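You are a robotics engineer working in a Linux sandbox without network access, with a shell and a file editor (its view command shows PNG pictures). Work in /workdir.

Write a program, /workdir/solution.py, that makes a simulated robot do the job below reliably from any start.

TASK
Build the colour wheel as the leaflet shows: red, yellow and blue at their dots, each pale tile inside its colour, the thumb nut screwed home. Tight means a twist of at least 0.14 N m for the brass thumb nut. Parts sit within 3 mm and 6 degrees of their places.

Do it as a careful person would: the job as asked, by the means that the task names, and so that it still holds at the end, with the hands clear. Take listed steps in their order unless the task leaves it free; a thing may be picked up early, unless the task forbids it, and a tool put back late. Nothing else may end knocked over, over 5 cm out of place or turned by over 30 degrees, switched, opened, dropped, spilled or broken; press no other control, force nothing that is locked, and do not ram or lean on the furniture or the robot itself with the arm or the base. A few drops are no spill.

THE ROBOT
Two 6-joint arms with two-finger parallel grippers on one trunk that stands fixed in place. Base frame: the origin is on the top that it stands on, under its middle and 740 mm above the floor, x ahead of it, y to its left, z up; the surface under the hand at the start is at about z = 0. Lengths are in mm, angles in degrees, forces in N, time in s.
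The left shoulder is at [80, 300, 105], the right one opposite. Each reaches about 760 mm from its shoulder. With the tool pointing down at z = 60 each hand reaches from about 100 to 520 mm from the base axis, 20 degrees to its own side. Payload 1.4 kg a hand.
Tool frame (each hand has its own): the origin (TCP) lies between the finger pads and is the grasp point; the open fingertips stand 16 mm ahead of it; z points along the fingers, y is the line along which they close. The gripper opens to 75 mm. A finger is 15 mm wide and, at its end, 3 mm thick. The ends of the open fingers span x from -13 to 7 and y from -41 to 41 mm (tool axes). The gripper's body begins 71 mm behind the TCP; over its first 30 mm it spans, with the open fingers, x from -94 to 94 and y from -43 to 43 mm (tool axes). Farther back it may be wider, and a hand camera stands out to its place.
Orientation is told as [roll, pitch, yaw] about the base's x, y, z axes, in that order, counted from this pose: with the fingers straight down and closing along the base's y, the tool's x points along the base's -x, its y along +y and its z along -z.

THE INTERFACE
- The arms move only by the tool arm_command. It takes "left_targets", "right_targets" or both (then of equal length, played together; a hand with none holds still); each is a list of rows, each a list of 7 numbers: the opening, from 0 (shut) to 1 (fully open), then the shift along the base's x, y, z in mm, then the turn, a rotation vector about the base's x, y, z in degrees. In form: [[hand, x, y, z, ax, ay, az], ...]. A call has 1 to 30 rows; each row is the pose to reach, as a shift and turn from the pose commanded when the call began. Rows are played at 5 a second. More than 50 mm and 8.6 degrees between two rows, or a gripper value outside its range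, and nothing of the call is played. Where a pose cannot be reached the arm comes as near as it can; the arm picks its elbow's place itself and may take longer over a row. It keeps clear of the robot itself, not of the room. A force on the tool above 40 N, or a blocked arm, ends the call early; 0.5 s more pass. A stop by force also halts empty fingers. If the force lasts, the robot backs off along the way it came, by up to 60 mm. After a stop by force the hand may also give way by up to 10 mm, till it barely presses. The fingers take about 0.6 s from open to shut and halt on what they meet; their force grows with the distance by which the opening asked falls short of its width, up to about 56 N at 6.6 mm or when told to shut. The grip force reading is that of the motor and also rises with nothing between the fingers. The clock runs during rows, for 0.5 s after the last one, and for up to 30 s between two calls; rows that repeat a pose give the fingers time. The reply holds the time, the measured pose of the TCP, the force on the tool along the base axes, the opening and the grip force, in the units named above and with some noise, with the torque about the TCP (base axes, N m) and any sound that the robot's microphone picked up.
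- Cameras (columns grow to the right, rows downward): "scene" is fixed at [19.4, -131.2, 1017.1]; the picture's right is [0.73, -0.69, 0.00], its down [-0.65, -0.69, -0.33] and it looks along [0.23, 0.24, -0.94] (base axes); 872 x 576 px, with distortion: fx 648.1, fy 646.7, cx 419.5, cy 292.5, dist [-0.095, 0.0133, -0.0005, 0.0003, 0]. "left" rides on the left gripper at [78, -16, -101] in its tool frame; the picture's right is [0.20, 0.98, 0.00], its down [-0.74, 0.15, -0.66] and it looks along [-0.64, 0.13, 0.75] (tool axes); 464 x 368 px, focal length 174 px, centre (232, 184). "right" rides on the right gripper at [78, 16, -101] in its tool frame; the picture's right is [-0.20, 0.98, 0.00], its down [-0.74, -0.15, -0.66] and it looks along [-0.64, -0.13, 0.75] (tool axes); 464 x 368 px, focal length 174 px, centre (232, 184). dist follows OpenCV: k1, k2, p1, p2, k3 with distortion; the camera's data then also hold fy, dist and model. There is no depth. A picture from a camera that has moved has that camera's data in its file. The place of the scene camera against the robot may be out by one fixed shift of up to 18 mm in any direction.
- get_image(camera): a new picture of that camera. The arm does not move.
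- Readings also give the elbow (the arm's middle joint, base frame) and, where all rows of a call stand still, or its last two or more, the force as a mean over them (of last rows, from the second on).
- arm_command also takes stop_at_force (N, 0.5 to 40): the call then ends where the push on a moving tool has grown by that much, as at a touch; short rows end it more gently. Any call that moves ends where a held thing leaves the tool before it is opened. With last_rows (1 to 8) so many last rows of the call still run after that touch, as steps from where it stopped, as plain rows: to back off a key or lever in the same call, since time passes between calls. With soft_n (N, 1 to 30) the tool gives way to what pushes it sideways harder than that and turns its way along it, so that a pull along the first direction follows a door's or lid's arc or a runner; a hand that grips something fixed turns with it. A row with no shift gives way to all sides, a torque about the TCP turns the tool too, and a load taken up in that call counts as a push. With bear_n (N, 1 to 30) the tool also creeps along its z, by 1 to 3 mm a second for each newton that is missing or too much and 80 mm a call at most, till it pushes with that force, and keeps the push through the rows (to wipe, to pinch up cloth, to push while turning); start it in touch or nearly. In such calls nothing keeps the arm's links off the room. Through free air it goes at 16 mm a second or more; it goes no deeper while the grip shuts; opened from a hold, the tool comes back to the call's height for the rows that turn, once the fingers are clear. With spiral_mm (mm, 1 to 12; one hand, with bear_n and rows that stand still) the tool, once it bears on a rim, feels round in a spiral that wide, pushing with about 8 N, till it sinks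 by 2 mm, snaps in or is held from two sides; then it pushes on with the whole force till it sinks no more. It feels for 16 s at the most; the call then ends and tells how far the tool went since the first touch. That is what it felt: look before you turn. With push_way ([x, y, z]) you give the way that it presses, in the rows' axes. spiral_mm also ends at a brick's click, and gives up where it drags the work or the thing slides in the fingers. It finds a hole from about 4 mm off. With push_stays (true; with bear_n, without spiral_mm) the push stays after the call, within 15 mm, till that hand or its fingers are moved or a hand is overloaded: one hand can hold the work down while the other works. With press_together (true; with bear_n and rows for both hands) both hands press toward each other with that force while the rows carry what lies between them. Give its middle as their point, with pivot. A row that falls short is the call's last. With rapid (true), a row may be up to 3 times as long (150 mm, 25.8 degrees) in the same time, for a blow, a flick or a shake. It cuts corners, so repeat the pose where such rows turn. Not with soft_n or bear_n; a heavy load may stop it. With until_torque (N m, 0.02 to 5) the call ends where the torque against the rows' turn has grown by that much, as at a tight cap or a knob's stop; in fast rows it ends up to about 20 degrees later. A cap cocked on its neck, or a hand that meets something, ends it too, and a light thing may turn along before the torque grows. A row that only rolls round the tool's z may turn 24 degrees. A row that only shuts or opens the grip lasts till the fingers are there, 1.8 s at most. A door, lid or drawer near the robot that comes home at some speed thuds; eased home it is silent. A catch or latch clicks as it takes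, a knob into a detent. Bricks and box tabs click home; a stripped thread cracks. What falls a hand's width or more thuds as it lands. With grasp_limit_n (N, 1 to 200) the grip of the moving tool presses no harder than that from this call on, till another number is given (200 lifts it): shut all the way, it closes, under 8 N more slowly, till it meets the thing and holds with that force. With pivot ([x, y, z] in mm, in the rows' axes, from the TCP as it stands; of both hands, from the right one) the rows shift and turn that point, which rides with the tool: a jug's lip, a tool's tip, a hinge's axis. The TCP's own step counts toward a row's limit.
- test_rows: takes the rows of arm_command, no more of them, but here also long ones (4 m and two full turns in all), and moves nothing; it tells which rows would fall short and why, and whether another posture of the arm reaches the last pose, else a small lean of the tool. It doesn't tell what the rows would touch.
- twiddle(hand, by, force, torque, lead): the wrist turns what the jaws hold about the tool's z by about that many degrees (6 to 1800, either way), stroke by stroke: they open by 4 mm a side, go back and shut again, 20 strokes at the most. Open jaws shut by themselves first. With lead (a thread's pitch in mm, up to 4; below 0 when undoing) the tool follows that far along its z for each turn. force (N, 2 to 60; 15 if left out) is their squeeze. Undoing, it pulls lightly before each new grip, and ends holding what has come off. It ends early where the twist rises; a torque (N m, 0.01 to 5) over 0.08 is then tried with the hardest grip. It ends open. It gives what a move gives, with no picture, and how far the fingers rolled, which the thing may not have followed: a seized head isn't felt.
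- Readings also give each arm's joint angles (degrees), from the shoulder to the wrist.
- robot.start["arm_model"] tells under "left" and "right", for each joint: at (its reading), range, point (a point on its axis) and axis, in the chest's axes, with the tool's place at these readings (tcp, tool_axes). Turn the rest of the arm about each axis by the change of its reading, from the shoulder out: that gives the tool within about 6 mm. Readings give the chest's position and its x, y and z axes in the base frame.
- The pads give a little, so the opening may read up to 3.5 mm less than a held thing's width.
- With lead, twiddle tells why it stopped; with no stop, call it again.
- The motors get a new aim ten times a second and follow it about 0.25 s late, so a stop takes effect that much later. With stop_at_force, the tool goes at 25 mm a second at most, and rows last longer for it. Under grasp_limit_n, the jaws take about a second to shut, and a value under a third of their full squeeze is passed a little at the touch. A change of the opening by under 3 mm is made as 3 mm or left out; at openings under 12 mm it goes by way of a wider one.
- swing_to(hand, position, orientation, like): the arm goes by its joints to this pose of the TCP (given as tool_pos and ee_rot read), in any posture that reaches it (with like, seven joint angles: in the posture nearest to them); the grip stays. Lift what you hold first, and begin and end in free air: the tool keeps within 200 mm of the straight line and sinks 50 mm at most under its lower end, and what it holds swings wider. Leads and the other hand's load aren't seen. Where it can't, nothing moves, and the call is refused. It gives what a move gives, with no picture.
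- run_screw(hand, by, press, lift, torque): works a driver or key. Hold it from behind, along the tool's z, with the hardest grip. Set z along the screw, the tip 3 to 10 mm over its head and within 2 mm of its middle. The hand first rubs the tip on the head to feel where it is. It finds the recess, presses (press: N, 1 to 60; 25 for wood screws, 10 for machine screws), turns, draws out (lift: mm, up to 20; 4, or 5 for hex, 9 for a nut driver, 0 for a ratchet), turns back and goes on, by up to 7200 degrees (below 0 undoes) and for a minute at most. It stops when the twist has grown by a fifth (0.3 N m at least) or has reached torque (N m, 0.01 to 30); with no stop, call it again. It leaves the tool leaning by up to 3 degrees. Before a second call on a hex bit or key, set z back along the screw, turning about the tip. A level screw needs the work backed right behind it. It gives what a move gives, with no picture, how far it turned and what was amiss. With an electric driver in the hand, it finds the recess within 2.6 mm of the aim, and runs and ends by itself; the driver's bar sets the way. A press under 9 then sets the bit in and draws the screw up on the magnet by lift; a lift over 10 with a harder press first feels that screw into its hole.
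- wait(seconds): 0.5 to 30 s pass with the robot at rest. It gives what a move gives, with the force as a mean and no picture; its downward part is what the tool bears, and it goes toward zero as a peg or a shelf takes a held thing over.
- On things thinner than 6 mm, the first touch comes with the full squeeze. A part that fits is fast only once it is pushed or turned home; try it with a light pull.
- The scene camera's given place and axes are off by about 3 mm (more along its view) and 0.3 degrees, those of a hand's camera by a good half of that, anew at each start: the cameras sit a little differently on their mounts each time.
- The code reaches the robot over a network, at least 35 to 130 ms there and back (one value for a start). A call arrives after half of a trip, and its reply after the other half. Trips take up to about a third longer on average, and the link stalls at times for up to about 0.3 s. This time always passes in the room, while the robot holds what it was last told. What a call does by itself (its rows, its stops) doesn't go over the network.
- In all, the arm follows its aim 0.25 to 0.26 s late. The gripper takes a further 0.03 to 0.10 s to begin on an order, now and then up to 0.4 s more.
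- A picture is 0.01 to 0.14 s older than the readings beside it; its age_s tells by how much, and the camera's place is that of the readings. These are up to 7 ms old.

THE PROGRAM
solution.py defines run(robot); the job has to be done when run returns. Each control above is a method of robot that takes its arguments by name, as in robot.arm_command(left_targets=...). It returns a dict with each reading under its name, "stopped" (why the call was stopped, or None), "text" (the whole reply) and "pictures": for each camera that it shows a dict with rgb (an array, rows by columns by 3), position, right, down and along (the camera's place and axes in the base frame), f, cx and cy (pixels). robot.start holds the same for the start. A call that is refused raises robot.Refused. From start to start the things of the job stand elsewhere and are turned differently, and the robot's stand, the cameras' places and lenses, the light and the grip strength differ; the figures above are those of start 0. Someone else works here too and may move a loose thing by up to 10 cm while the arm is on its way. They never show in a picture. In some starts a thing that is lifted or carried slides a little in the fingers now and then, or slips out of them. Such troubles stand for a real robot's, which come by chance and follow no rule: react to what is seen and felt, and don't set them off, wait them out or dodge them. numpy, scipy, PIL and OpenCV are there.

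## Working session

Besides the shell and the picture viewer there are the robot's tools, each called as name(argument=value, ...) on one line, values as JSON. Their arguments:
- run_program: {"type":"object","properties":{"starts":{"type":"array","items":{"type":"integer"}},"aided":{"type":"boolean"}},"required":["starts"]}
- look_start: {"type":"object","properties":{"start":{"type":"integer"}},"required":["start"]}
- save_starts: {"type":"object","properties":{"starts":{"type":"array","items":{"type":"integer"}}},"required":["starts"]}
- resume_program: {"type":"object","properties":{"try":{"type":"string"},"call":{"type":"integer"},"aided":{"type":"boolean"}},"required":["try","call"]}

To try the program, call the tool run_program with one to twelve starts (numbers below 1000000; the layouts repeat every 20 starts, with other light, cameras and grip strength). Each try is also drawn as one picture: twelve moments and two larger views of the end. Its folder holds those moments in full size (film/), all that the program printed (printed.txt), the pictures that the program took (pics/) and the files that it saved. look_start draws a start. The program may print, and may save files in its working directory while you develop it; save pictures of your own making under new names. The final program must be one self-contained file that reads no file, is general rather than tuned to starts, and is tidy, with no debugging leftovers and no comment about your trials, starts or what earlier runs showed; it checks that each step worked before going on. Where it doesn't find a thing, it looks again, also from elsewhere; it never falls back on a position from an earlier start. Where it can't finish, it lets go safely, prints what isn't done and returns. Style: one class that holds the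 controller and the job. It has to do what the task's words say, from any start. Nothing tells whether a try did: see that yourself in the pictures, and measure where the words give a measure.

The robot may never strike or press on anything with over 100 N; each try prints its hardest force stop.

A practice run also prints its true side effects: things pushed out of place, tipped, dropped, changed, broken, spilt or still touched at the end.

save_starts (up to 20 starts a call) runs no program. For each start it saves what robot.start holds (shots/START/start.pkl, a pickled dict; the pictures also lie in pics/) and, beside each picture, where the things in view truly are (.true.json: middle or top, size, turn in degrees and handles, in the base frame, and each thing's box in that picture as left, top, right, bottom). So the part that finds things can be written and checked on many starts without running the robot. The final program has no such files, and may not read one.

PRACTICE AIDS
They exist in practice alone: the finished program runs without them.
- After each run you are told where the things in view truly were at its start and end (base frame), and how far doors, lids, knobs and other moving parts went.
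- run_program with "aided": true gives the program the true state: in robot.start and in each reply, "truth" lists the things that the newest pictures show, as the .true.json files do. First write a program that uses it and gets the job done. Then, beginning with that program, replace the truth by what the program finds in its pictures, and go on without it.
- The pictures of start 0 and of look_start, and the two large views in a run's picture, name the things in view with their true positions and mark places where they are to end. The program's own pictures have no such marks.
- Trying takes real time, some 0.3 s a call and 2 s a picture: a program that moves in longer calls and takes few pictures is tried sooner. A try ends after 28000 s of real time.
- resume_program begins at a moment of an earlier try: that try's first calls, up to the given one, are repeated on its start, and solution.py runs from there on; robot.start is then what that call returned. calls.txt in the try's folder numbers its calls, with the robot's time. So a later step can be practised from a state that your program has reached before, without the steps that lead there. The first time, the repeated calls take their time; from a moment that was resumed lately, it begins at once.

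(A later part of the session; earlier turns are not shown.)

View /workdir/tmp/b.png

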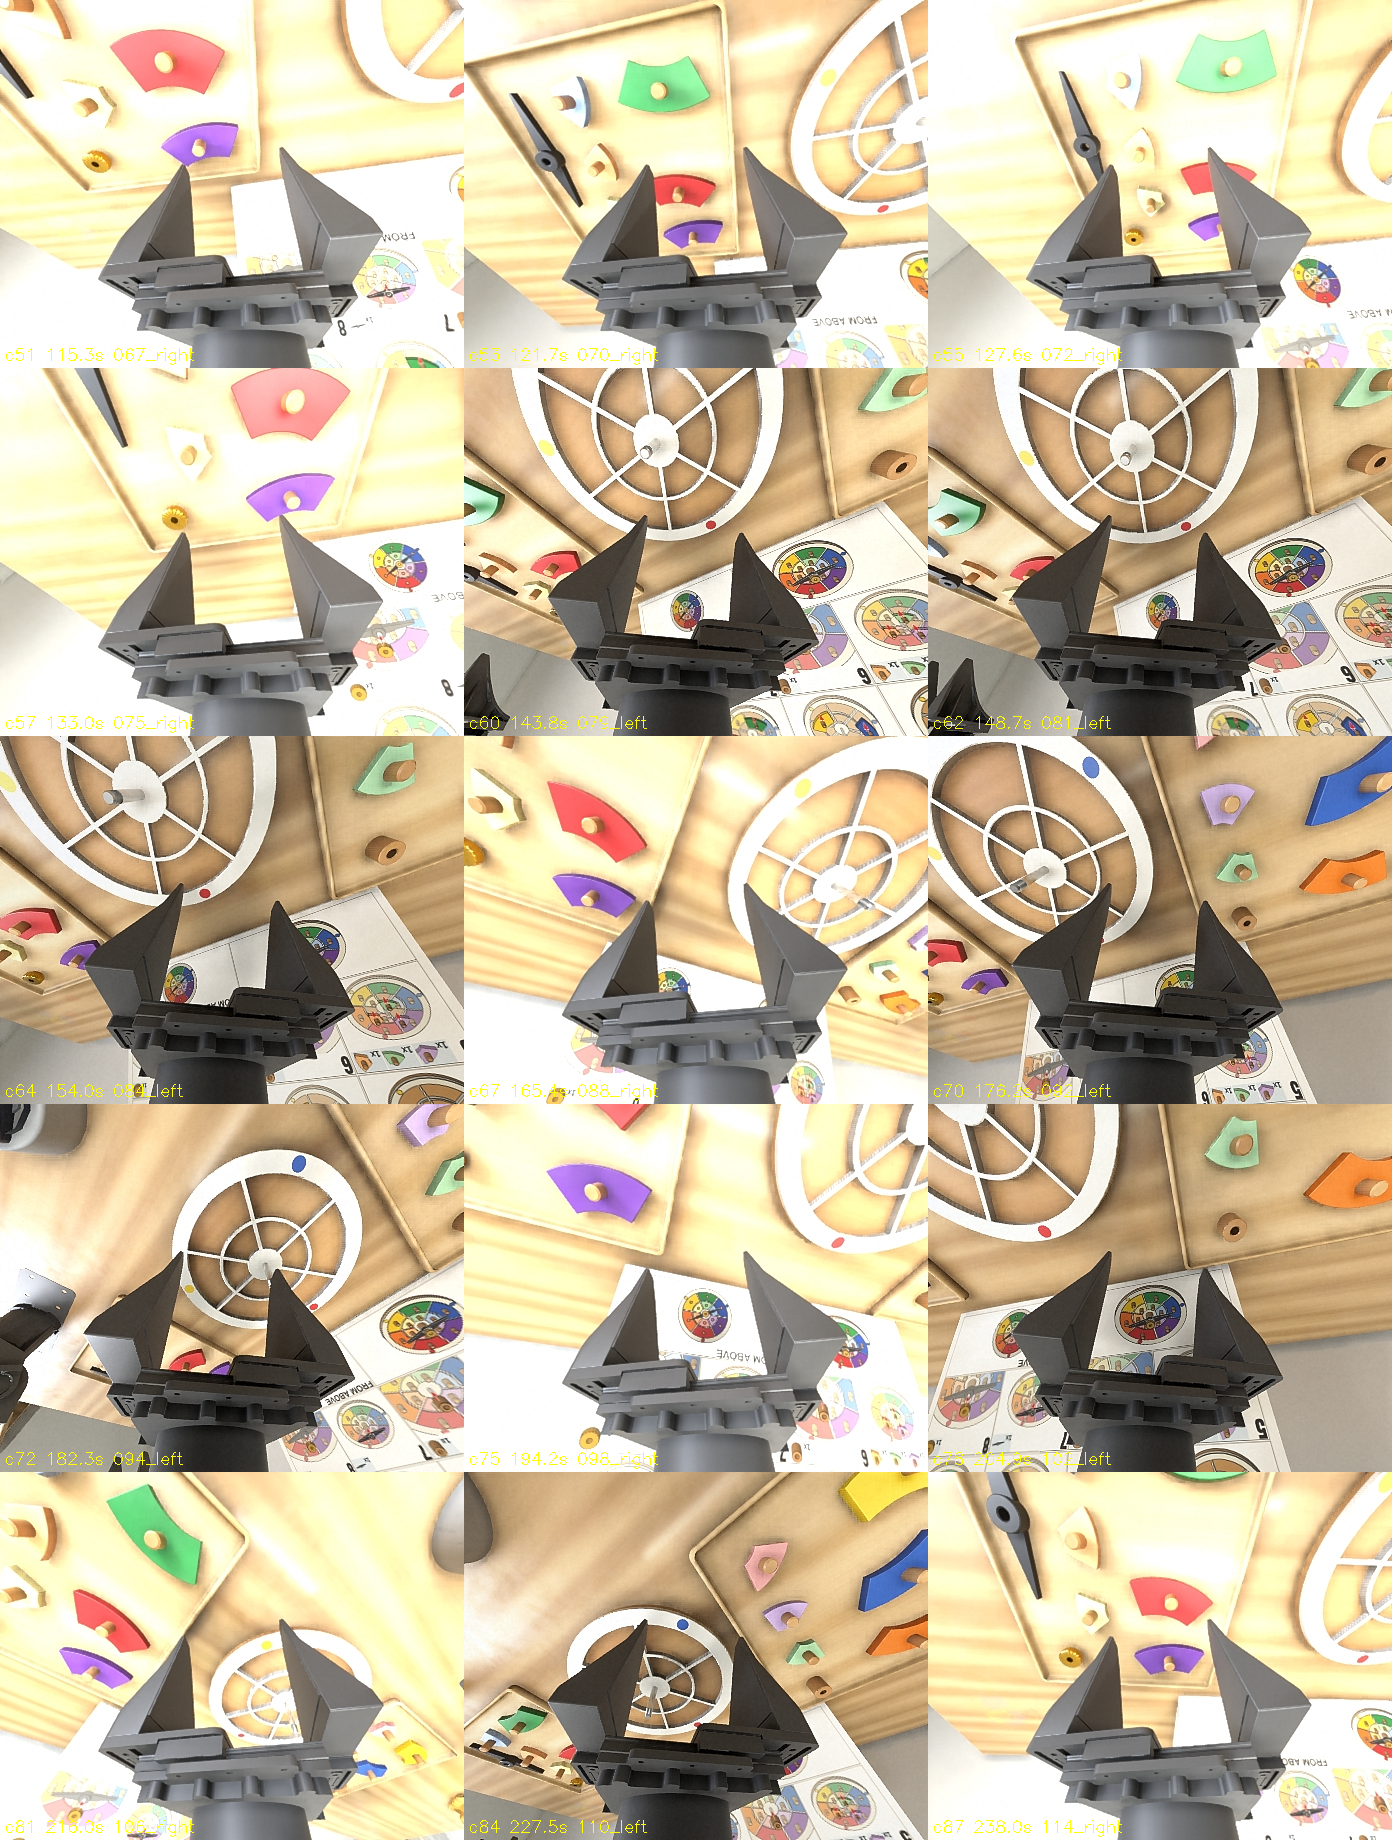

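run_program(starts=[60205], aided=true)

```text
start 60205: the program ran to its end; ended at 1296 s after 565 calls; force stops 0; side effects: none; picture: runs/045_start60205/film.png
truly, at the start (base frame, mm): colour wheel board middle [270.0, 17.0, 34.0], turned -91.0 degrees; large red tile middle [313.0, -234.0, 18.0], turned 78.0 degrees; large orange tile middle [404.0, 331.0, 18.0], turned -102.0 degrees; large yellow tile middle [223.0, 331.0, 18.0], turned 80.0 degrees; large green tile middle [194.0, -222.0, 18.0], turned -98.0 degrees; large blue tile middle [310.0, 327.0, 18.0], turned -76.0 degrees; large purple tile middle [392.0, -231.0, 18.0], turned 94.0 degrees; small pale red tile middle [216.0, 211.0, 18.0], turned -60.0 degrees; small pale orange tile middle [259.0, -320.0, 18.0], turned 3.0 degrees; small pale yellow tile middle [329.0, -320.0, 18.0], turned -172.0 degrees; small pale green tile middle [349.0, 214.0, 18.0], turned -110.0 degrees; small pale blue tile middle [189.0, -318.0, 18.0], turned -22.0 degrees; small pale purple tile middle [284.0, 210.0, 18.0], turned 70.0 degrees; wooden spacer middle [418.0, 210.0, 16.0], turned -90.0 degrees; black pointer middle [242.0, -376.0, 11.0], turned -92.0 degrees; brass thumb nut middle [390.0, -361.0, 11.0], turned 88.0 degrees
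truly, at the end (base frame, mm): colour wheel board middle [270.0, 16.0, 34.0], turned -90.0 degrees; large red tile middle [344.0, 16.0, 25.0], turned -91.0 degrees; large orange tile middle [306.0, -49.0, 25.0], turned -150.0 degrees; large yellow tile middle [232.0, -49.0, 25.0], turned 150.0 degrees; large green tile middle [195.0, 16.0, 25.0], turned 89.0 degrees; large blue tile middle [233.0, 81.0, 25.0], turned 29.0 degrees; large purple tile middle [308.0, 80.0, 25.0], turned -30.0 degrees; small pale red tile middle [307.0, 16.0, 25.0], turned -91.0 degrees; small pale orange tile middle [250.0, -16.0, 25.0], turned 149.0 degrees; small pale yellow tile middle [288.0, -16.0, 25.0], turned -150.0 degrees; small pale green tile middle [233.0, 16.0, 25.0], turned 90.0 degrees; small pale blue tile middle [252.0, 48.0, 25.0], turned 29.0 degrees; small pale purple tile middle [289.0, 48.0, 25.0], turned -30.0 degrees; wooden spacer middle [270.0, 16.0, 31.0], turned -121.0 degrees; black pointer middle [270.0, 15.0, 50.0], turned 29.0 degrees; brass thumb nut middle [270.0, 16.0, 65.0], turned -31.0 degrees
The large yellow tile needs another try.
The pale orange tile needs another try.
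The colour wheel is built and its nut is tight.
time 1295.9 placed 15
```

```bash
cd /workdir; R=runs/045_start60205; grep -E "white|saw|SEARCH|PLAN|seated|MOVED" $R/notes.txt | grep -vE "large|spacer|pointer|nut" | cut -c1-170; echo; sed -n '/before pale yellow/,/before pale red/p' $R/notes.txt | grep -E "refit|grip|seated" | cut -c1-150; sed -n '/before pale orange/,/before spacer/p' $R/notes.txt | grep -vE "ease|board" | cut -c1-150; cat tmp/pv.py
```

```text
  20.5 c10 p5 white [1.00 0.99 0.94]
  34.4 c17 p7   saw pale green tile 0.91 [349.75 215.36 -0.31] -19.94 [126.20 0.19 0.87 0.00] 0.12 
  40.4 c19 p8   saw pale red tile 0.96 [214.28 213.16 1.98] 29.13 [356.69 0.23 0.97 0.00] 0.26 
  40.4 c19 p8   saw pale purple tile 0.93 [280.80 210.37 1.58] 159.08 [265.59 0.23 0.92 0.00] 0.09 
  51.9 c23 p10   saw pale green tile 0.95 [348.87 213.13 -1.30] -20.75 [126.06 0.19 0.93 0.00] 0.12 
  78.6 c34 p15 white [1.00 1.00 1.00]
  99.9 c44 p20 white [1.00 0.97 0.96]
 113.7 c51 p22   saw pale blue tile 0.71 [327.55 -321.32 2.98] -82.49 [200.69 0.04 1.04 0.00] 1.97 
 119.0 c53 p23   saw pale blue tile 0.89 [185.86 -314.46 6.27] 68.18 [203.66 0.04 1.04 0.00] 1.92 SWAP
 119.0 c53 p23   saw pale yellow tile 0.71 [327.55 -321.32 2.98] -82.49 [200.69 0.04 1.04 0.00] 4.86 
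 119.0 c53 p23   saw pale orange tile 0.78 [256.00 -317.87 4.22] 93.28 [66.35 0.21 1.02 0.00] 3.65 
 123.7 c55 p24   saw pale yellow tile 0.78 [324.69 -321.70 4.36] -81.04 [76.58 0.09 1.02 0.00] 3.19 
 170.2 c70 p30   saw pale purple tile 0.99 [282.19 211.38 1.66] 159.22 [265.40 0.23 0.92 0.00] 0.12 
 170.2 c70 p30   saw pale green tile 0.97 [350.19 214.61 0.97] -20.85 [122.32 0.19 0.83 0.00] 0.09 
 218.1 c84 p35   saw pale green tile 0.98 [352.64 214.05 1.42] -21.04 [117.70 0.18 0.89 0.00] 0.09 
 227.1 c87 p36   saw pale yellow tile 0.88 [326.51 -320.44 4.17] -81.80 [85.68 0.06 1.03 0.00] 3.34 
 227.1 c87 p36   saw pale orange tile 0.91 [255.84 -318.17 3.91] 93.00 [67.30 0.20 1.02 0.00] 3.78 
 252.1 c96 p39   saw pale green tile 0.99 [347.50 214.20 0.30] -20.75 [128.31 0.17 0.94 0.00] 0.11 
 260.6 c99 p40   saw pale yellow tile 0.91 [255.84 -318.17 3.91] 93.00 [67.30 0.20 1.02 0.00] 1.19 SWAP
 276.9 c105 p42   saw pale yellow tile 0.96 [254.89 -316.69 3.76] 93.00 [114.43 0.03 1.03 0.00] 1.75 
 553.6 c235 p86 PLAN pale blue tile right cost 0.14 yaw 15.00 lean 0.00 relay False [256.46 52.93]
 598.7 c256 p93 seated pale blue tile 0.69 93 [0.40 0.06 -0.07 0.11 -0.04 0.39] 0.23 
 598.7 c256 p93 PLAN pale yellow tile right cost 0.16 yaw -90.00 lean 0.00 relay False [254.45 -12.92]
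 640.3 c276 p99 seated pale yellow tile 0.69 100 [0.58 -0.49 -0.22 -0.13 0.03 0.06] 12.42 
 640.3 c276 p99 PLAN pale red tile left cost 0.10 yaw 30.00 lean 0.00 relay False [306.86 14.94]
 682.7 c296 p105 seated pale red tile 0.76 109 [0.47 -0.17 -0.07 -0.16 -0.21 -1.01] 0.00 
 682.7 c296 p105 PLAN pale purple tile left cost 0.13 yaw -90.00 lean 0.00 relay False [288.90 49.65]
 717.7 c314 p111 seated pale purple tile 0.74 112 [0.64 -0.33 -0.18 -0.16 -0.01 0.38] 0.03 
 717.7 c314 p111 PLAN pale green tile left cost 0.12 yaw 30.00 lean 0.00 relay False [229.85 17.14]
 755.8 c333 p117 seated pale green tile 0.68 110 [0.49 0.12 0.03 -0.07 -0.17 0.78] 0.19 
 755.8 c333 p117 SEARCH pale orange tile
 842.5 c362 p128   saw pale orange tile 0.84 [325.75 -320.03 5.40] -81.85 [106.66 0.03 1.03 0.00] 11.33 
 842.5 c362 p128 PLAN pale orange tile right cost 0.12 yaw 15.00 lean 0.00 relay False [292.60 -13.47]
 850.3 c364 p129 MOVED pale orange tile
 850.3 c364 p129 SEARCH pale orange tile
 855.3 c366 p130   saw pale orange tile 0.76 [327.30 -319.99 0.21] -80.60 [199.59 0.04 1.04 0.00] 14.74 
 855.3 c366 p130 PLAN pale orange tile right cost 0.13 yaw 45.00 lean 0.00 relay False [292.60 -13.47]
 892.9 c386 p137 seated pale orange tile 0.56 104 [-0.19 -0.10 -0.15 -0.07 -0.04 0.51] 9.01 

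 607.5 c259 p94 refit 0.67 109 [-1.71 -1.98 -1.27] z 2.47 tilt 1.77 [81.40 0.07 1.03 0.00] 2.57
 611.0 c261 p95 refit 0.62 91 [0.52 -1.43 -1.26] z 1.21 tilt 0.90 [69.22 0.17 1.02 0.00] 0.94
 617.9 c266 p96 grip 0.53 58 change [-0.74 -1.24 0.05 0.17 0.02 -0.78] at [-1.15 -0.75 25.88] loose 0.74 [-2.47 -0.80 32.52] [0.35 9.16 -0.36] true dz
 625.5 c269 p97 grip 0.71 58 change [-0.82 -1.01 0.06 -0.05 -0.19 -1.08] at [-0.92 -0.83 25.87] loose 0.79 [-0.13 0.53 25.41] [0.57 -1.65 3.26] true d
 630.9 c272 p98 grip 0.81 57 change [-0.77 -1.29 0.03 0.19 0.05 -1.22] at [-1.20 -0.77 25.90] loose 0.96 [0.08 0.88 26.04] [0.13 1.84 1.88] true dz -2
 640.3 c276 p99 seated pale yellow tile 0.69 100 [0.58 -0.49 -0.22 -0.13 0.03 0.06] 12.42 
 755.8 c333 p117 CHECKPOINT before pale orange tile
 755.8 c333 p117 SEARCH pale orange tile
 768.5 c339 p120   saw spacer 0.99 [418.78 210.21 3.30] -0.00 [31.10 0.48 0.86 0.00] 0.28 
 842.5 c362 p128   saw pale orange tile 0.84 [325.75 -320.03 5.40] -81.85 [106.66 0.03 1.03 0.00] 11.33 
 842.5 c362 p128 PLAN pale orange tile right cost 0.12 yaw 15.00 lean 0.00 relay False [292.60 -13.47]
 850.3 c364 p129 refit 0.54 102 [1.66 1.77 -4.22] z 1.22 tilt 1.96 [138.13 0.03 1.03 0.00] 12.21
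 850.3 c364 p129 MOVED pale orange tile
 850.3 c364 p129 SEARCH pale orange tile
 855.3 c366 p130   saw pale orange tile 0.76 [327.30 -319.99 0.21] -80.60 [199.59 0.04 1.04 0.00] 14.74 
 855.3 c366 p130 PLAN pale orange tile right cost 0.13 yaw 45.00 lean 0.00 relay False [292.60 -13.47]
 860.8 c368 p131 refit 0.79 117 [0.76 -0.08 2.29] z 2.51 tilt 1.86 [191.54 0.03 1.03 0.00] 14.08
 864.3 c370 p132 refit 0.84 102 [-0.52 0.00 -0.68] z 1.83 tilt 1.03 [194.83 0.03 1.03 0.00] 14.33
 870.0 c373 p132 shut 11.60 touched True z 2.91 seen 1.83 off [0.50 0.50 -0.03]
 871.4 c375 p133 grip 0.82 71 change [-0.82 -0.29 -0.00 0.22 -0.25 -1.34] at [0.08 0.37 26.03] loose 0.84 [-0.24 0.48 25.54] [-0.04 -2.91 1.07] true d
 875.4 c377 p134 grip 0.87 71 change [-0.84 -0.32 0.04 0.12 -0.28 -1.74] at [0.11 0.37 25.99] loose 0.89 [-0.26 0.48 25.59] [0.54 -3.11 1.21] true dz 
 875.4 c377 p134 lineup [11.31 -0.22 62.24 -0.32 1.15 -0.31]
 880.9 c380 p135 grip 0.92 71 change [-0.79 -0.18 -0.05 0.25 -0.27 -1.46] at [-0.02 0.43 26.07] loose 0.92 [-0.52 0.41 26.18] [0.07 -2.59 1.28] true d
 880.9 c380 p135 lineup [1.46 -2.04 -0.78 0.19 0.07 -0.12]
 883.7 c382 p136 grip 0.92 71 change [-0.85 -0.17 -0.03 0.26 -0.32 -1.32] at [0.02 0.48 26.05] loose 0.94 [-0.28 0.52 25.61] [0.01 -2.91 1.31] true dz
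 883.7 c382 p136 lineup [0.30 0.18 -1.12 -0.10 0.04 -0.10]
 890.4 c383 p136 TIPPED pale orange tile [-0.40 0.43 -0.98 0.02 -0.25 -0.04]
 892.9 c386 p137 seated pale orange tile 0.56 104 [-0.19 -0.10 -0.15 -0.07 -0.04 0.51] 9.01 
 892.9 c386 p137 CHECKPOINT before spacer
import sys
sys.path.insert(0,'tmp')
exec(open('tmp/crop.py').read().split("if __name__")[0])
V=loadall(sys.argv[1]); N=[int(a) for a in sys.argv[2:]]
ims=[cv2.resize(v.rgb,None,fx=1.5,fy=1.5,interpolation=cv2.INTER_CUBIC) for v in V if v.n in N]
ims+=[ims[0]*0]*(-len(ims)%2)
cv2.imwrite('tmp/a.png',np.vstack([np.hstack(ims[k:k+2]) for k in range(0,len(ims),2)])[...,::-1])
```

```bash
cd /workdir && ls && wc -l src/*.py && cat src/a_head.py
```

```text
build.py
bundle.py
cd.py
cd2.py
cd3.py
cd4.py
col.py
dev.py
exp_body.py
exp_in.py
exp_lib.py
exp_nut.py
fitb.py
fitk.py
fk2.py
fr.py
geo.py
geo2.py
geo3.py
geo4.py
gr.py
ih.py
kin.py
lag.py
ov.py
pics
runs
shots
sm.py
solution.py
sp.py
src
src_v1
src_v2
src_v3
src_v4
src_v5
src_v6
src_v7
src_v8
src_v9
start0
stiff.py
tmp
tp.py
tplan.py
tv.py
  522 src/a_head.py
   96 src/b_arm.py
  915 src/c_job.py
  104 src/z_dev.py
 1637 total
"""Build the colour wheel: twelve tiles, then spacer, pointer and thumb nut, in the leaflet's order.

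The arms' readings are degrees off and their joints stick, so each arm is first calibrated against
the board's white lattice. Parts are found by fitting their edges in the hand cameras' pictures, and
a held part is lined up with its place in one and the same picture. Lengths in mm, angles in radians
unless a name or call says otherwise; a pose is a 4 x 4 matrix.
"""
from contextlib import suppress
from itertools import product
from types import SimpleNamespace

import cv2
import numpy as np
from scipy.optimize import least_squares, linear_sum_assignment
from scipy.spatial.transform import Rotation

DEG = np.pi / 180
DOWN = np.diag([-1.0, 1.0, -1.0, 1.0])      # the tool with its fingers straight down
JOINTS = [0, 1, 3, 4, 5, 6]                 # the readings that belong to real joints
DITHER = np.array([0.7, 1.2, -1.2, 0.9, 0.7, 0.9]) * DEG    # just beyond each joint's friction
STIFFNESS = np.array([80, 80, 80, 10, 10, 10]) * 1000.0     # of the joints, in N mm per radian
TIP = 16.0                                  # fingertips ahead of the TCP
OPEN = 75.0                                 # the widest opening
FINGER = np.array([[5, 0, 16], [-6, 0, 16], [5, 3, 16], [-6, 3, 16], [10, 0, -58], [10, 23, -58],
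                   [-62, 0, -58], [-62, 23, -58], [10, 0, -72], [10, 24, -72]], float)
BODY = np.array([[-94, -43, -71], [-94, 43, -71], [94, -35, -85], [94, 35, -85]], float)    # the hand's corners

TRAY_Z, POCKET_Z, LATTICE_Z, POST_Z = 4.0, 11.5, 19.5, 69.5
LOWEST = -10.0                              # a part on the table is never seen lower than this
BOARD_RADIUS, DOT_RADIUS = 116.0, 107.0
FLAT, ASKEW = (1.5, 0.7, 0.7), (4, 8, 8)    # play in height and tilt (degrees) of a part that was laid or fell
# The colours in the leaflet's order: the pockets' direction from the red dot (degrees), and the hue
# and saturation of the large and of the pale tile.
COLOURS = {"blue": (120, (223, 0.62), (217, 0.28)), "yellow": (240, (49, 0.74), (52, 0.29)),
           "red": (0, (0, 0.65), (0, 0.28)), "purple": (60, (268, 0.51), (270, 0.22)),
           "green": (180, (133, 0.51), (121, 0.2)), "orange": (300, (23, 0.74), (27, 0.48))}
POINTER_YAW = 300 * DEG                     # the pointer lies on the line from blue to orange
HOVER = 6.0                                 # how far above the post a part is lined up
PITCH, TIGHT = 1.25, 0.14                   # the nut's thread, and its least twist in N m
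# How a tile goes into its pocket. Each stage: outward and upward of its seat (mm), inner edge down
# and twist (degrees), push inward and downward (N), rows. The first is where it is lined up.
TIPPING = [(3.5, 17.0, 10, 0.0, 0.0, 0.0, 0),
           (3.5, 6.5, 10, 0.0, 0.0, 0.6, 5),
           (-0.7, 6.5, 10, 0.0, 2.0, 0.5, 8),
           (-0.7, 4.0, 7, 1.5, 2.0, 1.0, 3),
           (-0.7, 2.0, 4, -1.5, 2.0, 1.5, 4),
           (0.0, 0.0, 0, 0.0, 0.0, 2.5, 4)]


# ---------------------------------------------------------------------------------------- geometry

def pose_of(shift=(0, 0, 0), turn=(0, 0, 0)):
    """The pose with this translation and rotation vector."""
    pose = np.eye(4)
    pose[:3, :3] = cv2.Rodrigues(np.array(turn, float))[0]
    pose[:3, 3] = shift
    return pose


def level_pose(x, y, z, yaw):
    """A pose without tilt."""
    return pose_of((x, y, z), (0, 0, yaw))


def inverse(pose):
    result = np.eye(4)
    result[:3, :3] = pose[:3, :3].T
    result[:3, 3] = -pose[:3, :3].T @ pose[:3, 3]
    return result


def turn_of(pose):
    """The rotation vector of a pose."""
    return Rotation.from_matrix(pose[:3, :3]).as_rotvec()


def offset_of(pose):
    """Translation and rotation vector as six numbers."""
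    return np.r_[pose[:3, 3], turn_of(pose)]


def yaw_of(pose):
    return np.arctan2(pose[1, 0] - pose[0, 1], pose[0, 0] + pose[1, 1])


def levelled(pose, z=None):
    """The pose without its tilt, perhaps at another height."""
    return level_pose(pose[0, 3], pose[1, 3], pose[2, 3] if z is None else z, yaw_of(pose))


def moved(pose, shift=(0, 0, 0), turn=(0, 0, 0)):
    """The pose turned about its own origin and shifted, both in base axes."""
    result = pose_of(turn=turn) @ pose
    result[:3, 3] = pose[:3, 3] + shift
    return result


def at_height(pose, z):
    return moved(pose, (0, 0, z - pose[2, 3]))


def carry(pose, points):
    """Points given in the frame of a pose, in the frame that the pose is given in."""
    return points @ pose[:3, :3].T + pose[:3, 3]


def gap(a, b):
    """Horizontal distance between two poses."""
    return np.hypot(*(a[:2, 3] - b[:2, 3]))


def wrap(angle, period=2 * np.pi):
    """The angle brought to within half a period of zero."""
    return (angle + period / 2) % period - period / 2


def axes_pose(axes, position):
    """The pose with these nearly orthonormal axes and this position."""
    u, _, v = np.linalg.svd(np.array(axes, float).T)
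    pose = np.eye(4)
    pose[:3, :3] = u @ v
    pose[:3, 3] = position
    return pose


def read_tool(reply, side):
    """A tool's pose as its arm reads it."""
    turn = Rotation.from_euler("xyz", reply[side + "_ee_rot"], degrees=True).as_rotvec()
    return pose_of(reply[side + "_tool_pos"], turn) @ DOWN


def read_camera(picture):
    """A hand camera's pose as its arm reads it."""
    return axes_pose([picture["right"], picture["down"], picture["along"]], picture["position"])


# ------------------------------------------------------------------------------- shapes of the parts

def fan(first, last, count):
    """Unit vectors at evenly spaced angles."""
    angles = np.linspace(first, last, count)
    return np.c_[np.cos(angles), np.sin(angles)]


def circle(count):
    return fan(0, 2 * np.pi * (1 - 1 / count), count)


def raised(points, z):
    """Points of a plane at this height."""
    return np.c_[points, np.full(len(points), float(z))]


def along(normals):
    """Directions of an outline with these outward normals."""
    return raised(np.c_[-normals[:, 1], normals[:, 0]], 0)


def sector_outline(inner, outer, inset, spacing):
    """Points and outward normals of a sixth of a ring, centred on the x axis."""
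    points, normals = [], []
    for radius, sign in ((outer, 1), (inner, -1)):
        half = np.pi / 6 - np.arcsin((inset + 1.8) / radius)
        rays = fan(-half, half, int(2 * half * radius / spacing) + 2)
        points.append(rays * radius)
        normals.append(rays * sign)
    for sign in (1, -1):
        ray, normal = np.array([0.75 ** 0.5, sign * 0.5]), np.array([-0.5, sign * 0.75 ** 0.5])
        radii = np.linspace(inner + 1.8, outer - 1.8, int((outer - inner) / spacing))
        points.append(radii[:, None] * ray - inset * normal)
        normals.append(np.tile(normal, (len(radii), 1)))
    return np.vstack(points), np.vstack(normals)


def blade_outline():
    """Points and outward normals of the pointer's two blades."""
    x = np.linspace(16, 70, 16)
    points = np.c_[x, 9.5 - x / 9]
    normals = np.tile(np.array([1, 9]) / np.hypot(1, 9), (len(x), 1))
    flips = [(1, 1), (1, -1), (-1, 1), (-1, -1)]
    return np.vstack([points * f for f in flips]), np.vstack([normals * f for f in flips])


def make_shape(radius, foot, top, hole, grip_z, period, outline=None, plate=None, seat_radius=0.0, least=0.62):
    """An upright cylinder (knob, hub or body) and perhaps a flat plate; the origin is under the cylinder.

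    The shape repeats after a turn by the period (0 if it's round); at least that share of its edges must be seen.
    """
    points, normals = outline or (circle(24) * radius, circle(24))
    points = points - (seat_radius, 0)
    return SimpleNamespace(radius=radius, foot=foot, top=top, hole=hole, grip_z=grip_z, period=period,
                           points=points, normals=normals, plate=plate, seat_radius=seat_radius, least=least,
                           face=plate[1] if plate else top, span=np.linalg.norm(points, axis=1).max() + 2, lie=None)


def make_posture(lie, turned, stroke, **changes):
    """The shape of a nut that isn't upright; lie is the pose of the upright nut's frame in this shape's.

    The stroke gives the grip's height and the hand's lean (degrees) before and after a tip toward the turned shape.
    """
    return SimpleNamespace(**{**vars(NUT), "foot": 0, "lie": lie, "turned": turned, "stroke": stroke, **changes})


LARGE = make_shape(6.5, 10, 27, 0, 26.0, 2 * np.pi, sector_outline(58.7, 97.3, 2.7, 2.6), (0, 10), 78.0)
SMALL = make_shape(6.5, 10, 27, 0, 26.0, 2 * np.pi, sector_outline(22.7, 53.3, 2.7, 1.8), (0, 10), 38.0)
SPACER = make_shape(11.9, 1, 24, 4.4, 25.0, 0)
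POINTER = make_shape(13.0, 0, 14, 4.4, 19.0, np.pi, blade_outline(), (1.5, 8.4))
NUT = make_shape(13.3, 3, 14, 4.2, 19.0, 0, least=0.5)
ON_EDGE = make_posture(pose_of((-9, 0, 13.6), (0, np.pi / 2, 0)), NUT, ((13.5, -30), (11, 42)),
                       top=27, grip_z=23.0, period=2 * np.pi)
OVERTURNED = make_posture(pose_of((0, 0, 14), (0, np.pi, 0)), ON_EDGE, ((7.5, -32), (15, 44)), face=10, grip_z=18.0)
POSTURES = (NUT, ON_EDGE, OVERTURNED)


def flanks(radius, heights, eye):
    """Points on the two lines that bound an upright cylinder as seen from the eye."""
    half = np.arccos(min(1, radius / np.hypot(*eye[:2])))
    rays = fan(-half, half, 2) @ level_pose(0, 0, 0, np.arctan2(eye[1], eye[0]))[:2, :2].T
    return np.vstack([raised(rays * radius, z) for z in heights])


def nut_edges(eye):
    """Points and directions of the edges of the nut's rim, boss and bore that show from an eye on any side."""
    rings = [(circle(count), radius, z) for count, radius, z in
             ((40, 13.6, 14), (40, 13.6, 4.5), (28, 9, 0), (16, 4.2, 14), (16, 4.2, 0))]
    sides = flanks(13.6, (6, 8, 10, 12), eye)
    points = np.vstack([raised(rays * radius, z) for rays, radius, z in rings] + [sides])
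    directions = np.vstack([along(rays) for rays, _, _ in rings] + [np.tile([0, 0, 1.0], (len(sides), 1))])
    sight = (eye - points) / np.linalg.norm(eye - points, axis=1, keepdims=True)
    x, y, z = (points + sight * np.arange(1, 28)[:, None, None]).T
    shown = ~((np.hypot(x, y) < np.where(z > 4.7, 13.3, 8.7)) & (abs(z - 7) < 6.8)).any(1)
    return points[shown], directions[shown]


def part_edges(shape, eye):
    """Points and directions of the edges that show from an eye given in the part's frame."""
    if shape.lie is not None:
        points, directions = nut_edges(carry(inverse(shape.lie), eye))
        return carry(shape.lie, points), directions @ shape.lie[:3, :3].T
    points, directions = [], []

    def add(xy, normals, z, shown):
        points.append(raised(xy[shown], z))
        directions.append(along(normals[shown]))

    def facing(xy, normals, slant=0.22):
        return ((eye[:2] - xy) * normals).sum(1) > slant * eye[2]

    if shape.plate:
        xy, normals = shape.points, shape.normals
        wall = facing(xy, normals, 0)       # of a wall seen at a grazing angle only the foot shows clearly
        for z, shown in ((shape.plate[1], ~wall | facing(xy, normals)), (shape.plate[0], wall)):
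            sight = (eye[:2] - xy) * (shape.top - z) / (eye[2] - z)
            nearest = np.clip(-(xy * sight).sum(1) / ((sight ** 2).sum(1) + 1e-9), 0, 1)
            clear = np.linalg.norm(xy + nearest[:, None] * sight, axis=1) > shape.radius + 2
            add(xy, normals, z, shown & clear)
    rays = circle(int(shape.radius * 3))
    add(rays * shape.radius, rays, shape.top, slice(None))
    if shape.hole:
        add(circle(16) * shape.hole, circle(16), shape.top, slice(None))
    if shape is not POINTER:
        add(rays * shape.radius, rays, shape.foot, facing(rays * shape.radius, rays))
        if np.hypot(*eye[:2]) > 0.3 * eye[2]:
            points.append(flanks(shape.radius, np.arange(shape.foot + 2, shape.top - 1, 2.5), eye))
            directions.append(np.tile([0, 0, 1.0], (len(points[-1]), 1)))
    return np.vstack(points), np.vstack(directions)


def board_edges():
    """Edges of the white lattice and its dots, at z = 0, each running with the white on its left."""
    points, normals = [circle(200) * BOARD_RADIUS], [circle(200)]
    for angle in range(0, 360, 60):
        turn = level_pose(0, 0, 0, angle * DEG)[:2, :2].T
        for inner, outer in ((58, 98), (22, 54)):
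            xy, out = sector_outline(inner, outer, 2, 3.5)
            points.append(xy @ turn)
            normals.append(-out @ turn)
        if angle % 120 == 0:
            points.append((circle(14) * 6.5 + (DOT_RADIUS, 0)) @ turn)
            normals.append(-circle(14) @ turn)
    return raised(np.vstack(points), 0), along(np.vstack(normals))


BOARD_EDGES = board_edges()


# ------------------------------------------------------------------------------------------ pictures

def project(view, points):
    """Pixels of points given in the base frame; points behind the camera land outside the picture."""
    local = (points - view.pose[:3, 3]) @ view.pose[:3, :3]
    pixels = view.f * local[..., :2] / np.maximum(local[..., 2:], 1) + view.centre
    return np.where(local[..., 2:] > 1, np.clip(pixels, -4000, 4000), -4000.0)


def sample(image, pixels, outside=0):
    """An image's values at these pixels."""
    pixels = np.atleast_2d(pixels).astype(np.float32)
    grid = pixels.reshape(len(pixels), -1, 2)
    values = cv2.remap(image, grid, None, cv2.INTER_LINEAR, borderMode=cv2.BORDER_CONSTANT,
                       borderValue=(outside,) * 4)
    return values.reshape(pixels.shape[:-1] + image.shape[2:])


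def cover(mask, pixels, margin):
    """Mark the convex hull of these pixels, and a margin round it."""
    hull = cv2.convexHull(np.round(pixels).astype(np.int32))
    cv2.fillConvexPoly(mask, hull, 1)
    cv2.polylines(mask, [hull], True, 1, 2 * margin + 1)


def top_view(view, centre, half, z, scale):
    """The picture laid onto a level plane (rows along x, columns along y), where it's valid, and the grid."""
    steps = np.arange(-half, half, 1 / scale)
    x, y = np.meshgrid(centre[0] + steps, centre[1] + steps, indexing="ij")
    grid = np.stack([x, y, np.full_like(x, z)], -1)
    pixels = project(view, grid)
    return sample(view.image, pixels), sample(view.hidden, pixels, 1) == 0, grid


def peaks(score, count, radius, least):
    """Indices of the highest local maxima."""
    tops = (score == cv2.dilate(score, np.ones((2 * radius + 1,) * 2))) & (score > least)
    places = np.argwhere(tops)
    return [tuple(p) for p in places[np.argsort(-score[tops])[:count]]]


def seek_edges(view, points, directions, reach, white):
    """Look across the model's edges for those in the picture: the points in sight, their normals and offsets."""
    pixels = project(view, points)
    usable = sample(view.hidden, pixels, 1) == 0
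    points, pixels = points[usable], pixels[usable]
    if len(points) == 0:
        return points, pixels, np.zeros(0)
    run = project(view, points + 0.3 * directions[usable]) - pixels
    run /= np.linalg.norm(run, axis=1, keepdims=True) + 1e-9
    normals = np.c_[-run[:, 1], run[:, 0]]
    steps = np.arange(-np.ceil(2 * reach) - 2, np.ceil(2 * reach) + 3) / 2
    line = pixels[:, None] + normals[:, None] * steps[:, None]
    profile = sum(sample(view.image, line + side * run[:, None]) for side in (-1, 0, 1)) / 3
    if white:
        slope = profile[:, :-2].min(2) - profile[:, 2:].min(2)
    else:
        slope = np.linalg.norm(profile[:, :-2] - profile[:, 2:], axis=2)
    slope *= sample(view.hidden, line[:, 1:-1], 1) == 0
    before, middle, after, steps = slope[:, :-2], slope[:, 1:-1], slope[:, 2:], steps[2:-2]
    strength = np.where((middle >= before) & (middle >= after) & (middle > 5), middle, 0)
    worth = np.sqrt(strength) if white else np.minimum(strength, 30)
    best = np.argmax(worth * np.exp(-0.5 * (steps / reach) ** 2), axis=1)
    a, b, c, found = (values[np.arange(len(best)), best] for values in (before, middle, after, strength))
    offsets = steps[best] + 0.25 * (a - c) / np.minimum(a - 2 * b + c, -1e-6)
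    return points, normals, np.where(found > 0, offsets, np.nan)


def fit_edges(view, shape, pose, sigma, reaches=(4, 2.5, 1.5, 1.5), prior=None, axes=None):
    """Refine the pose of a part (or of the board, without a shape) until its edges lie on the picture's.

    sigma is the spread (mm, degrees) round the prior, in the axes of another pose; both are the given pose
    unless named. The result tells how many edge points were in sight and which share of them matched.
    """
    from_prior = inverse(pose if prior is None else prior)
    scaled = np.kron(np.eye(2), np.eye(3) if axes is None else (from_prior @ axes)[:3, :3]) / sigma
    scaled[:, 3:] /= DEG
    firmness = scaled @ scaled.T
    share, count = 0.0, 0
    for reach in reaches:
        local, directions = part_edges(shape, carry(inverse(pose), view.pose[:3, 3])) if shape else BOARD_EDGES
        points, normals, offsets = seek_edges(view, carry(pose, local), directions @ pose[:3, :3].T, reach, not shape)
        count, found = len(points), np.isfinite(offsets)
        if found.sum() < 8:
            return SimpleNamespace(pose=pose, share=0.0, count=count)
        points, normals, offsets = points[found], normals[found], offsets[found]
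        seen = carry(inverse(view.pose), points)
        pull = np.c_[normals, -(normals * seen[:, :2]).sum(1) / seen[:, 2]] * view.f / seen[:, 2:]
        pull = pull @ view.pose[:3, :3].T @ pose[:3, :3]
        jacobian = np.c_[pull, np.cross(carry(inverse(pose), points), pull)]
        so_far, step = offset_of(from_prior @ pose), np.zeros(6)
        for width in reach * np.array([1, 0.6, 0.4, 0.3, 0.3]):
            weights = 1 / (1 + ((offsets - jacobian @ step) / width) ** 2) / (0.4 * reach) ** 2
            information = jacobian.T @ (jacobian * weights[:, None]) + firmness
            step = np.linalg.solve(information, jacobian.T @ (weights * offsets) - firmness @ so_far)
        pose = pose @ pose_of(step[:3], step[3:])
        share = (abs(offsets - jacobian @ step) < 0.7).sum() / count
    return SimpleNamespace(pose=pose, share=share, count=count)


def share_of(fit):
    return fit.share


def colour_of(view, shape, pose):
    """Hue (degrees), saturation, brightness and doubt of each colour that a part's upper face may have.

    There are several where a channel is overexposed, since that may be brighter than it shows.
    """
    if shape.plate:
        xy = shape.points - shape.normals * (1.0 if shape is POINTER else 3.0)
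    else:
        xy = shape.normals * (shape.radius + shape.hole) / 2 * ((0.5, 1) if shape is ON_EDGE else 1)
    pixels = project(view, carry(pose, raised(xy, shape.face)))
    shown = sample(view.hidden, pixels, 1) == 0
    rgb = np.median(sample(view.image, pixels[shown]), axis=0) if shown.any() else np.zeros(3)
    gains = np.array(list(product(*[(1, 1.08, 1.16, 1.24) if level > 248 else (1,) for level in rgb])))
    colours = cv2.cvtColor((rgb * gains / view.white / 255).astype(np.float32)[None], cv2.COLOR_RGB2HSV)[0]
    return np.c_[colours, (((gains - 1) / 0.2) ** 2).sum(1)]


def spot_parts(view, shape, centre, floor, play):
    """Things of this shape that lie near the centre, with so much play in their height and tilt."""
    scale = 0.7
    image, valid, grid = top_view(view, centre, 140 + shape.span, floor + shape.face, scale)
    dx, dy = (cv2.Sobel(image, cv2.CV_32F, *order) / 8 for order in ((0, 1), (1, 0)))
    weight = cv2.erode(valid.astype(np.uint8), np.ones((3, 3))) / ((dx ** 2 + dy ** 2).sum(2) + 40)
    fields = [cv2.GaussianBlur((field.sum(2) * weight).astype(np.float32), (0, 0), 0.9)
              for field in (dx ** 2 - dy ** 2, 2 * dx * dy)]
    points, normals = shape.points, shape.normals
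    if shape.hole:
        points, normals = np.vstack([points, circle(8) * shape.hole]), np.vstack([normals, circle(8)])
    middle = int(shape.span * scale) + 1
    yaws = np.arange(0, shape.period - 1e-6, 3.5 / shape.span) if shape.plate else [0.0]
    best, best_yaw = np.zeros(valid.shape, np.float32), np.zeros(valid.shape)
    for yaw in yaws:
        turn = level_pose(0, 0, 0, yaw)[:2, :2].T
        cells = tuple(np.round(points @ turn * scale).astype(int).T + middle)
        doubled = 2 * (np.arctan2(normals[:, 1], normals[:, 0]) + yaw)
        score = 0
        for field, wave in zip(fields, (np.cos, np.sin)):
            kernel = np.zeros((2 * middle + 1,) * 2, np.float32)
            np.add.at(kernel, cells, wave(doubled) / len(points))
            score = score + cv2.filter2D(field, -1, kernel, borderType=cv2.BORDER_CONSTANT)
        best_yaw[score > best] = yaw
        best = np.maximum(best, score)
    fits = []
    for cell in peaks(best, 12, 2, 0.2):
        away = np.r_[grid[cell][:2] - view.pose[:2, 3], 0] / (view.pose[2, 3] - floor)
        for slide, turn in product((0, 5), np.arange(12) * np.pi / 6 if shape is ON_EDGE else [0]):
            start = level_pose(*(np.r_[grid[cell][:2], floor] + slide * away), best_yaw[cell] + turn)
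            fits.append(fit_edges(view, shape, start, (20, 20, *play, 20), (3, 2, 1.5)))
    found = []
    for fit in sorted(fits, key=lambda fit: -fit.share):
        if fit.share > 0.45 and fit.count > 30 and all(gap(fit.pose, other.pose) > 18 for other in found):
            whole = len(part_edges(shape, carry(inverse(fit.pose), view.pose[:3, 3]))[0])
            fit.shape, fit.worth = shape, fit.share * np.sqrt(min(1, fit.count / whole))
            fit.colours = [colour_of(view, shape, fit.pose)]
            found.append(fit)
    return found


def turn_to_dots(view, pose):
    """The board's pose turned in sixths till its x axis points at the red dot, and how clear that is."""
    rays = raised(circle(6) * DOT_RADIUS, 0)
    pixels = project(view, carry(pose, rays))
    beside = project(view, carry(pose @ level_pose(0, 0, 0, 8 * DEG), rays))
    shown = (sample(view.hidden, pixels, 1) == 0) & (sample(view.hidden, beside, 1) == 0)
    ratio = (sample(view.image, pixels) + 5) / (sample(view.image, beside) + 5)
    tints = np.array([[1, 0.3, 0.3], [1, 1, 1], [0.35, 0.5, 0.95], [1, 1, 1], [1, 0.95, 0.35], [1, 1, 1]])
    ratio /= ratio.max(1, keepdims=True)
    misfit = [(((np.roll(ratio, -k, 0) - tints) ** 2).sum(1) * np.roll(shown, -k)).sum() for k in range(6)]
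    first, second = np.argsort(misfit)[:2]
    return pose @ level_pose(0, 0, 0, first * np.pi / 3), misfit[second] - misfit[first]


def spot_board(view, pivot, tilts):
    """Search a whole picture for the board, allowing for a hand that leans by these tilts about the pivot."""
    scale, trials = 0.4, []
    radii = np.hypot(*np.mgrid[-52:53, -52:53]) / scale
    rim, around = (radii > 99) & (radii < 115), (abs(radii - DOT_RADIUS) > 11) & (abs(radii - DOT_RADIUS) < 21)
    for tilt in tilts:
        lean = pose_of(pivot, np.r_[tilt, 0]) @ pose_of(-pivot)
        leaning = SimpleNamespace(**{**vars(view), "pose": lean @ view.pose})
        image, valid, grid = top_view(leaning, pivot, 400, LATTICE_Z, scale)
        whiteness = image.min(2) / (image.max(2) + 30) * valid
        sums = [[cv2.filter2D(layer.astype(np.float32), -1, (band / band.sum()).astype(np.float32),
                              borderType=cv2.BORDER_CONSTANT) for layer in (whiteness, valid)]
                for band in (rim, around)]
        (inside, inside_seen), (outside, outside_seen) = sums
        score = (inside / (inside_seen + 1e-3) - outside / (outside_seen + 1e-3)) * np.sqrt(abs(inside_seen))
        score[np.minimum(inside_seen, outside_seen) < 0.25] = 0
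        trials += [(score[cell], inverse(lean), grid[cell]) for cell in peaks(score, 2, 8, 0.03)]
    spread = 0.7 if len(tilts) == 1 else 4
    sigma, fits = (30, 30, 4 * spread, spread, spread, 30), []
    for _, unlean, centre in sorted(trials, key=lambda trial: -trial[0])[:4]:
        for yaw in np.arange(0, 60, 10) * DEG:
            fits.append(fit_edges(view, None, unlean @ level_pose(*centre, yaw), sigma, (9, 6, 4, 2.5, 1.5)))
    best = max(fits, key=lambda fit: fit.share * fit.count, default=None)
    if best is None or best.share < 0.5 or best.count < 150:
        return None
    pose, clarity = turn_to_dots(view, best.pose)
    return fit_edges(view, None, pose, sigma, (2, 1.5)) if clarity > 0.12 else None


def rim_colours(view, board):
    """Samples of the board's white rim."""
    pixels = project(view, carry(board, raised(circle(90) * DOT_RADIUS, 0)))
    return sample(view.image, pixels)[sample(view.hidden, pixels, 1) == 0]


def white_of(samples):
    """A camera's colour cast, from samples of something white that aren't overexposed."""
    samples = samples[np.argsort(samples.max(1))]
    samples = samples[:max(40, (samples.max(1) < 250).sum())]
    return np.median(samples / samples.max(1, keepdims=True), axis=0)


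def hide(view, shape, pose, margin):
    """Mark the pixels that a part hides."""
    for outline, heights in ((circle(16) * shape.radius, (shape.foot, shape.top)), (shape.points, shape.plate)):
        if heights:
            corners = np.vstack([raised(outline, z) for z in heights])
            cover(view.hidden, project(view, carry(pose, corners)), margin)


def make_view(picture, pose, tool, opening, white):
    """A hand camera's picture with its true pose, and the pixels that the gripper hides."""
    image = cv2.GaussianBlur(np.asarray(picture["rgb"], np.float32), (0, 0), 0.6)
    view = SimpleNamespace(image=image, pose=pose, f=picture["f"], white=white,
                           centre=np.array([picture["cx"], picture["cy"]]) - 0.5,
                           hidden=np.ones(image.shape[:2], np.uint8))
    view.hidden[3:int(0.68 * len(image)), 3:-3] = 0
    for side in (1, -1):
        cover(view.hidden, project(view, carry(tool, (FINGER + (0, opening / 2, 0)) * (1, side, 1))), 3)
    return view
```

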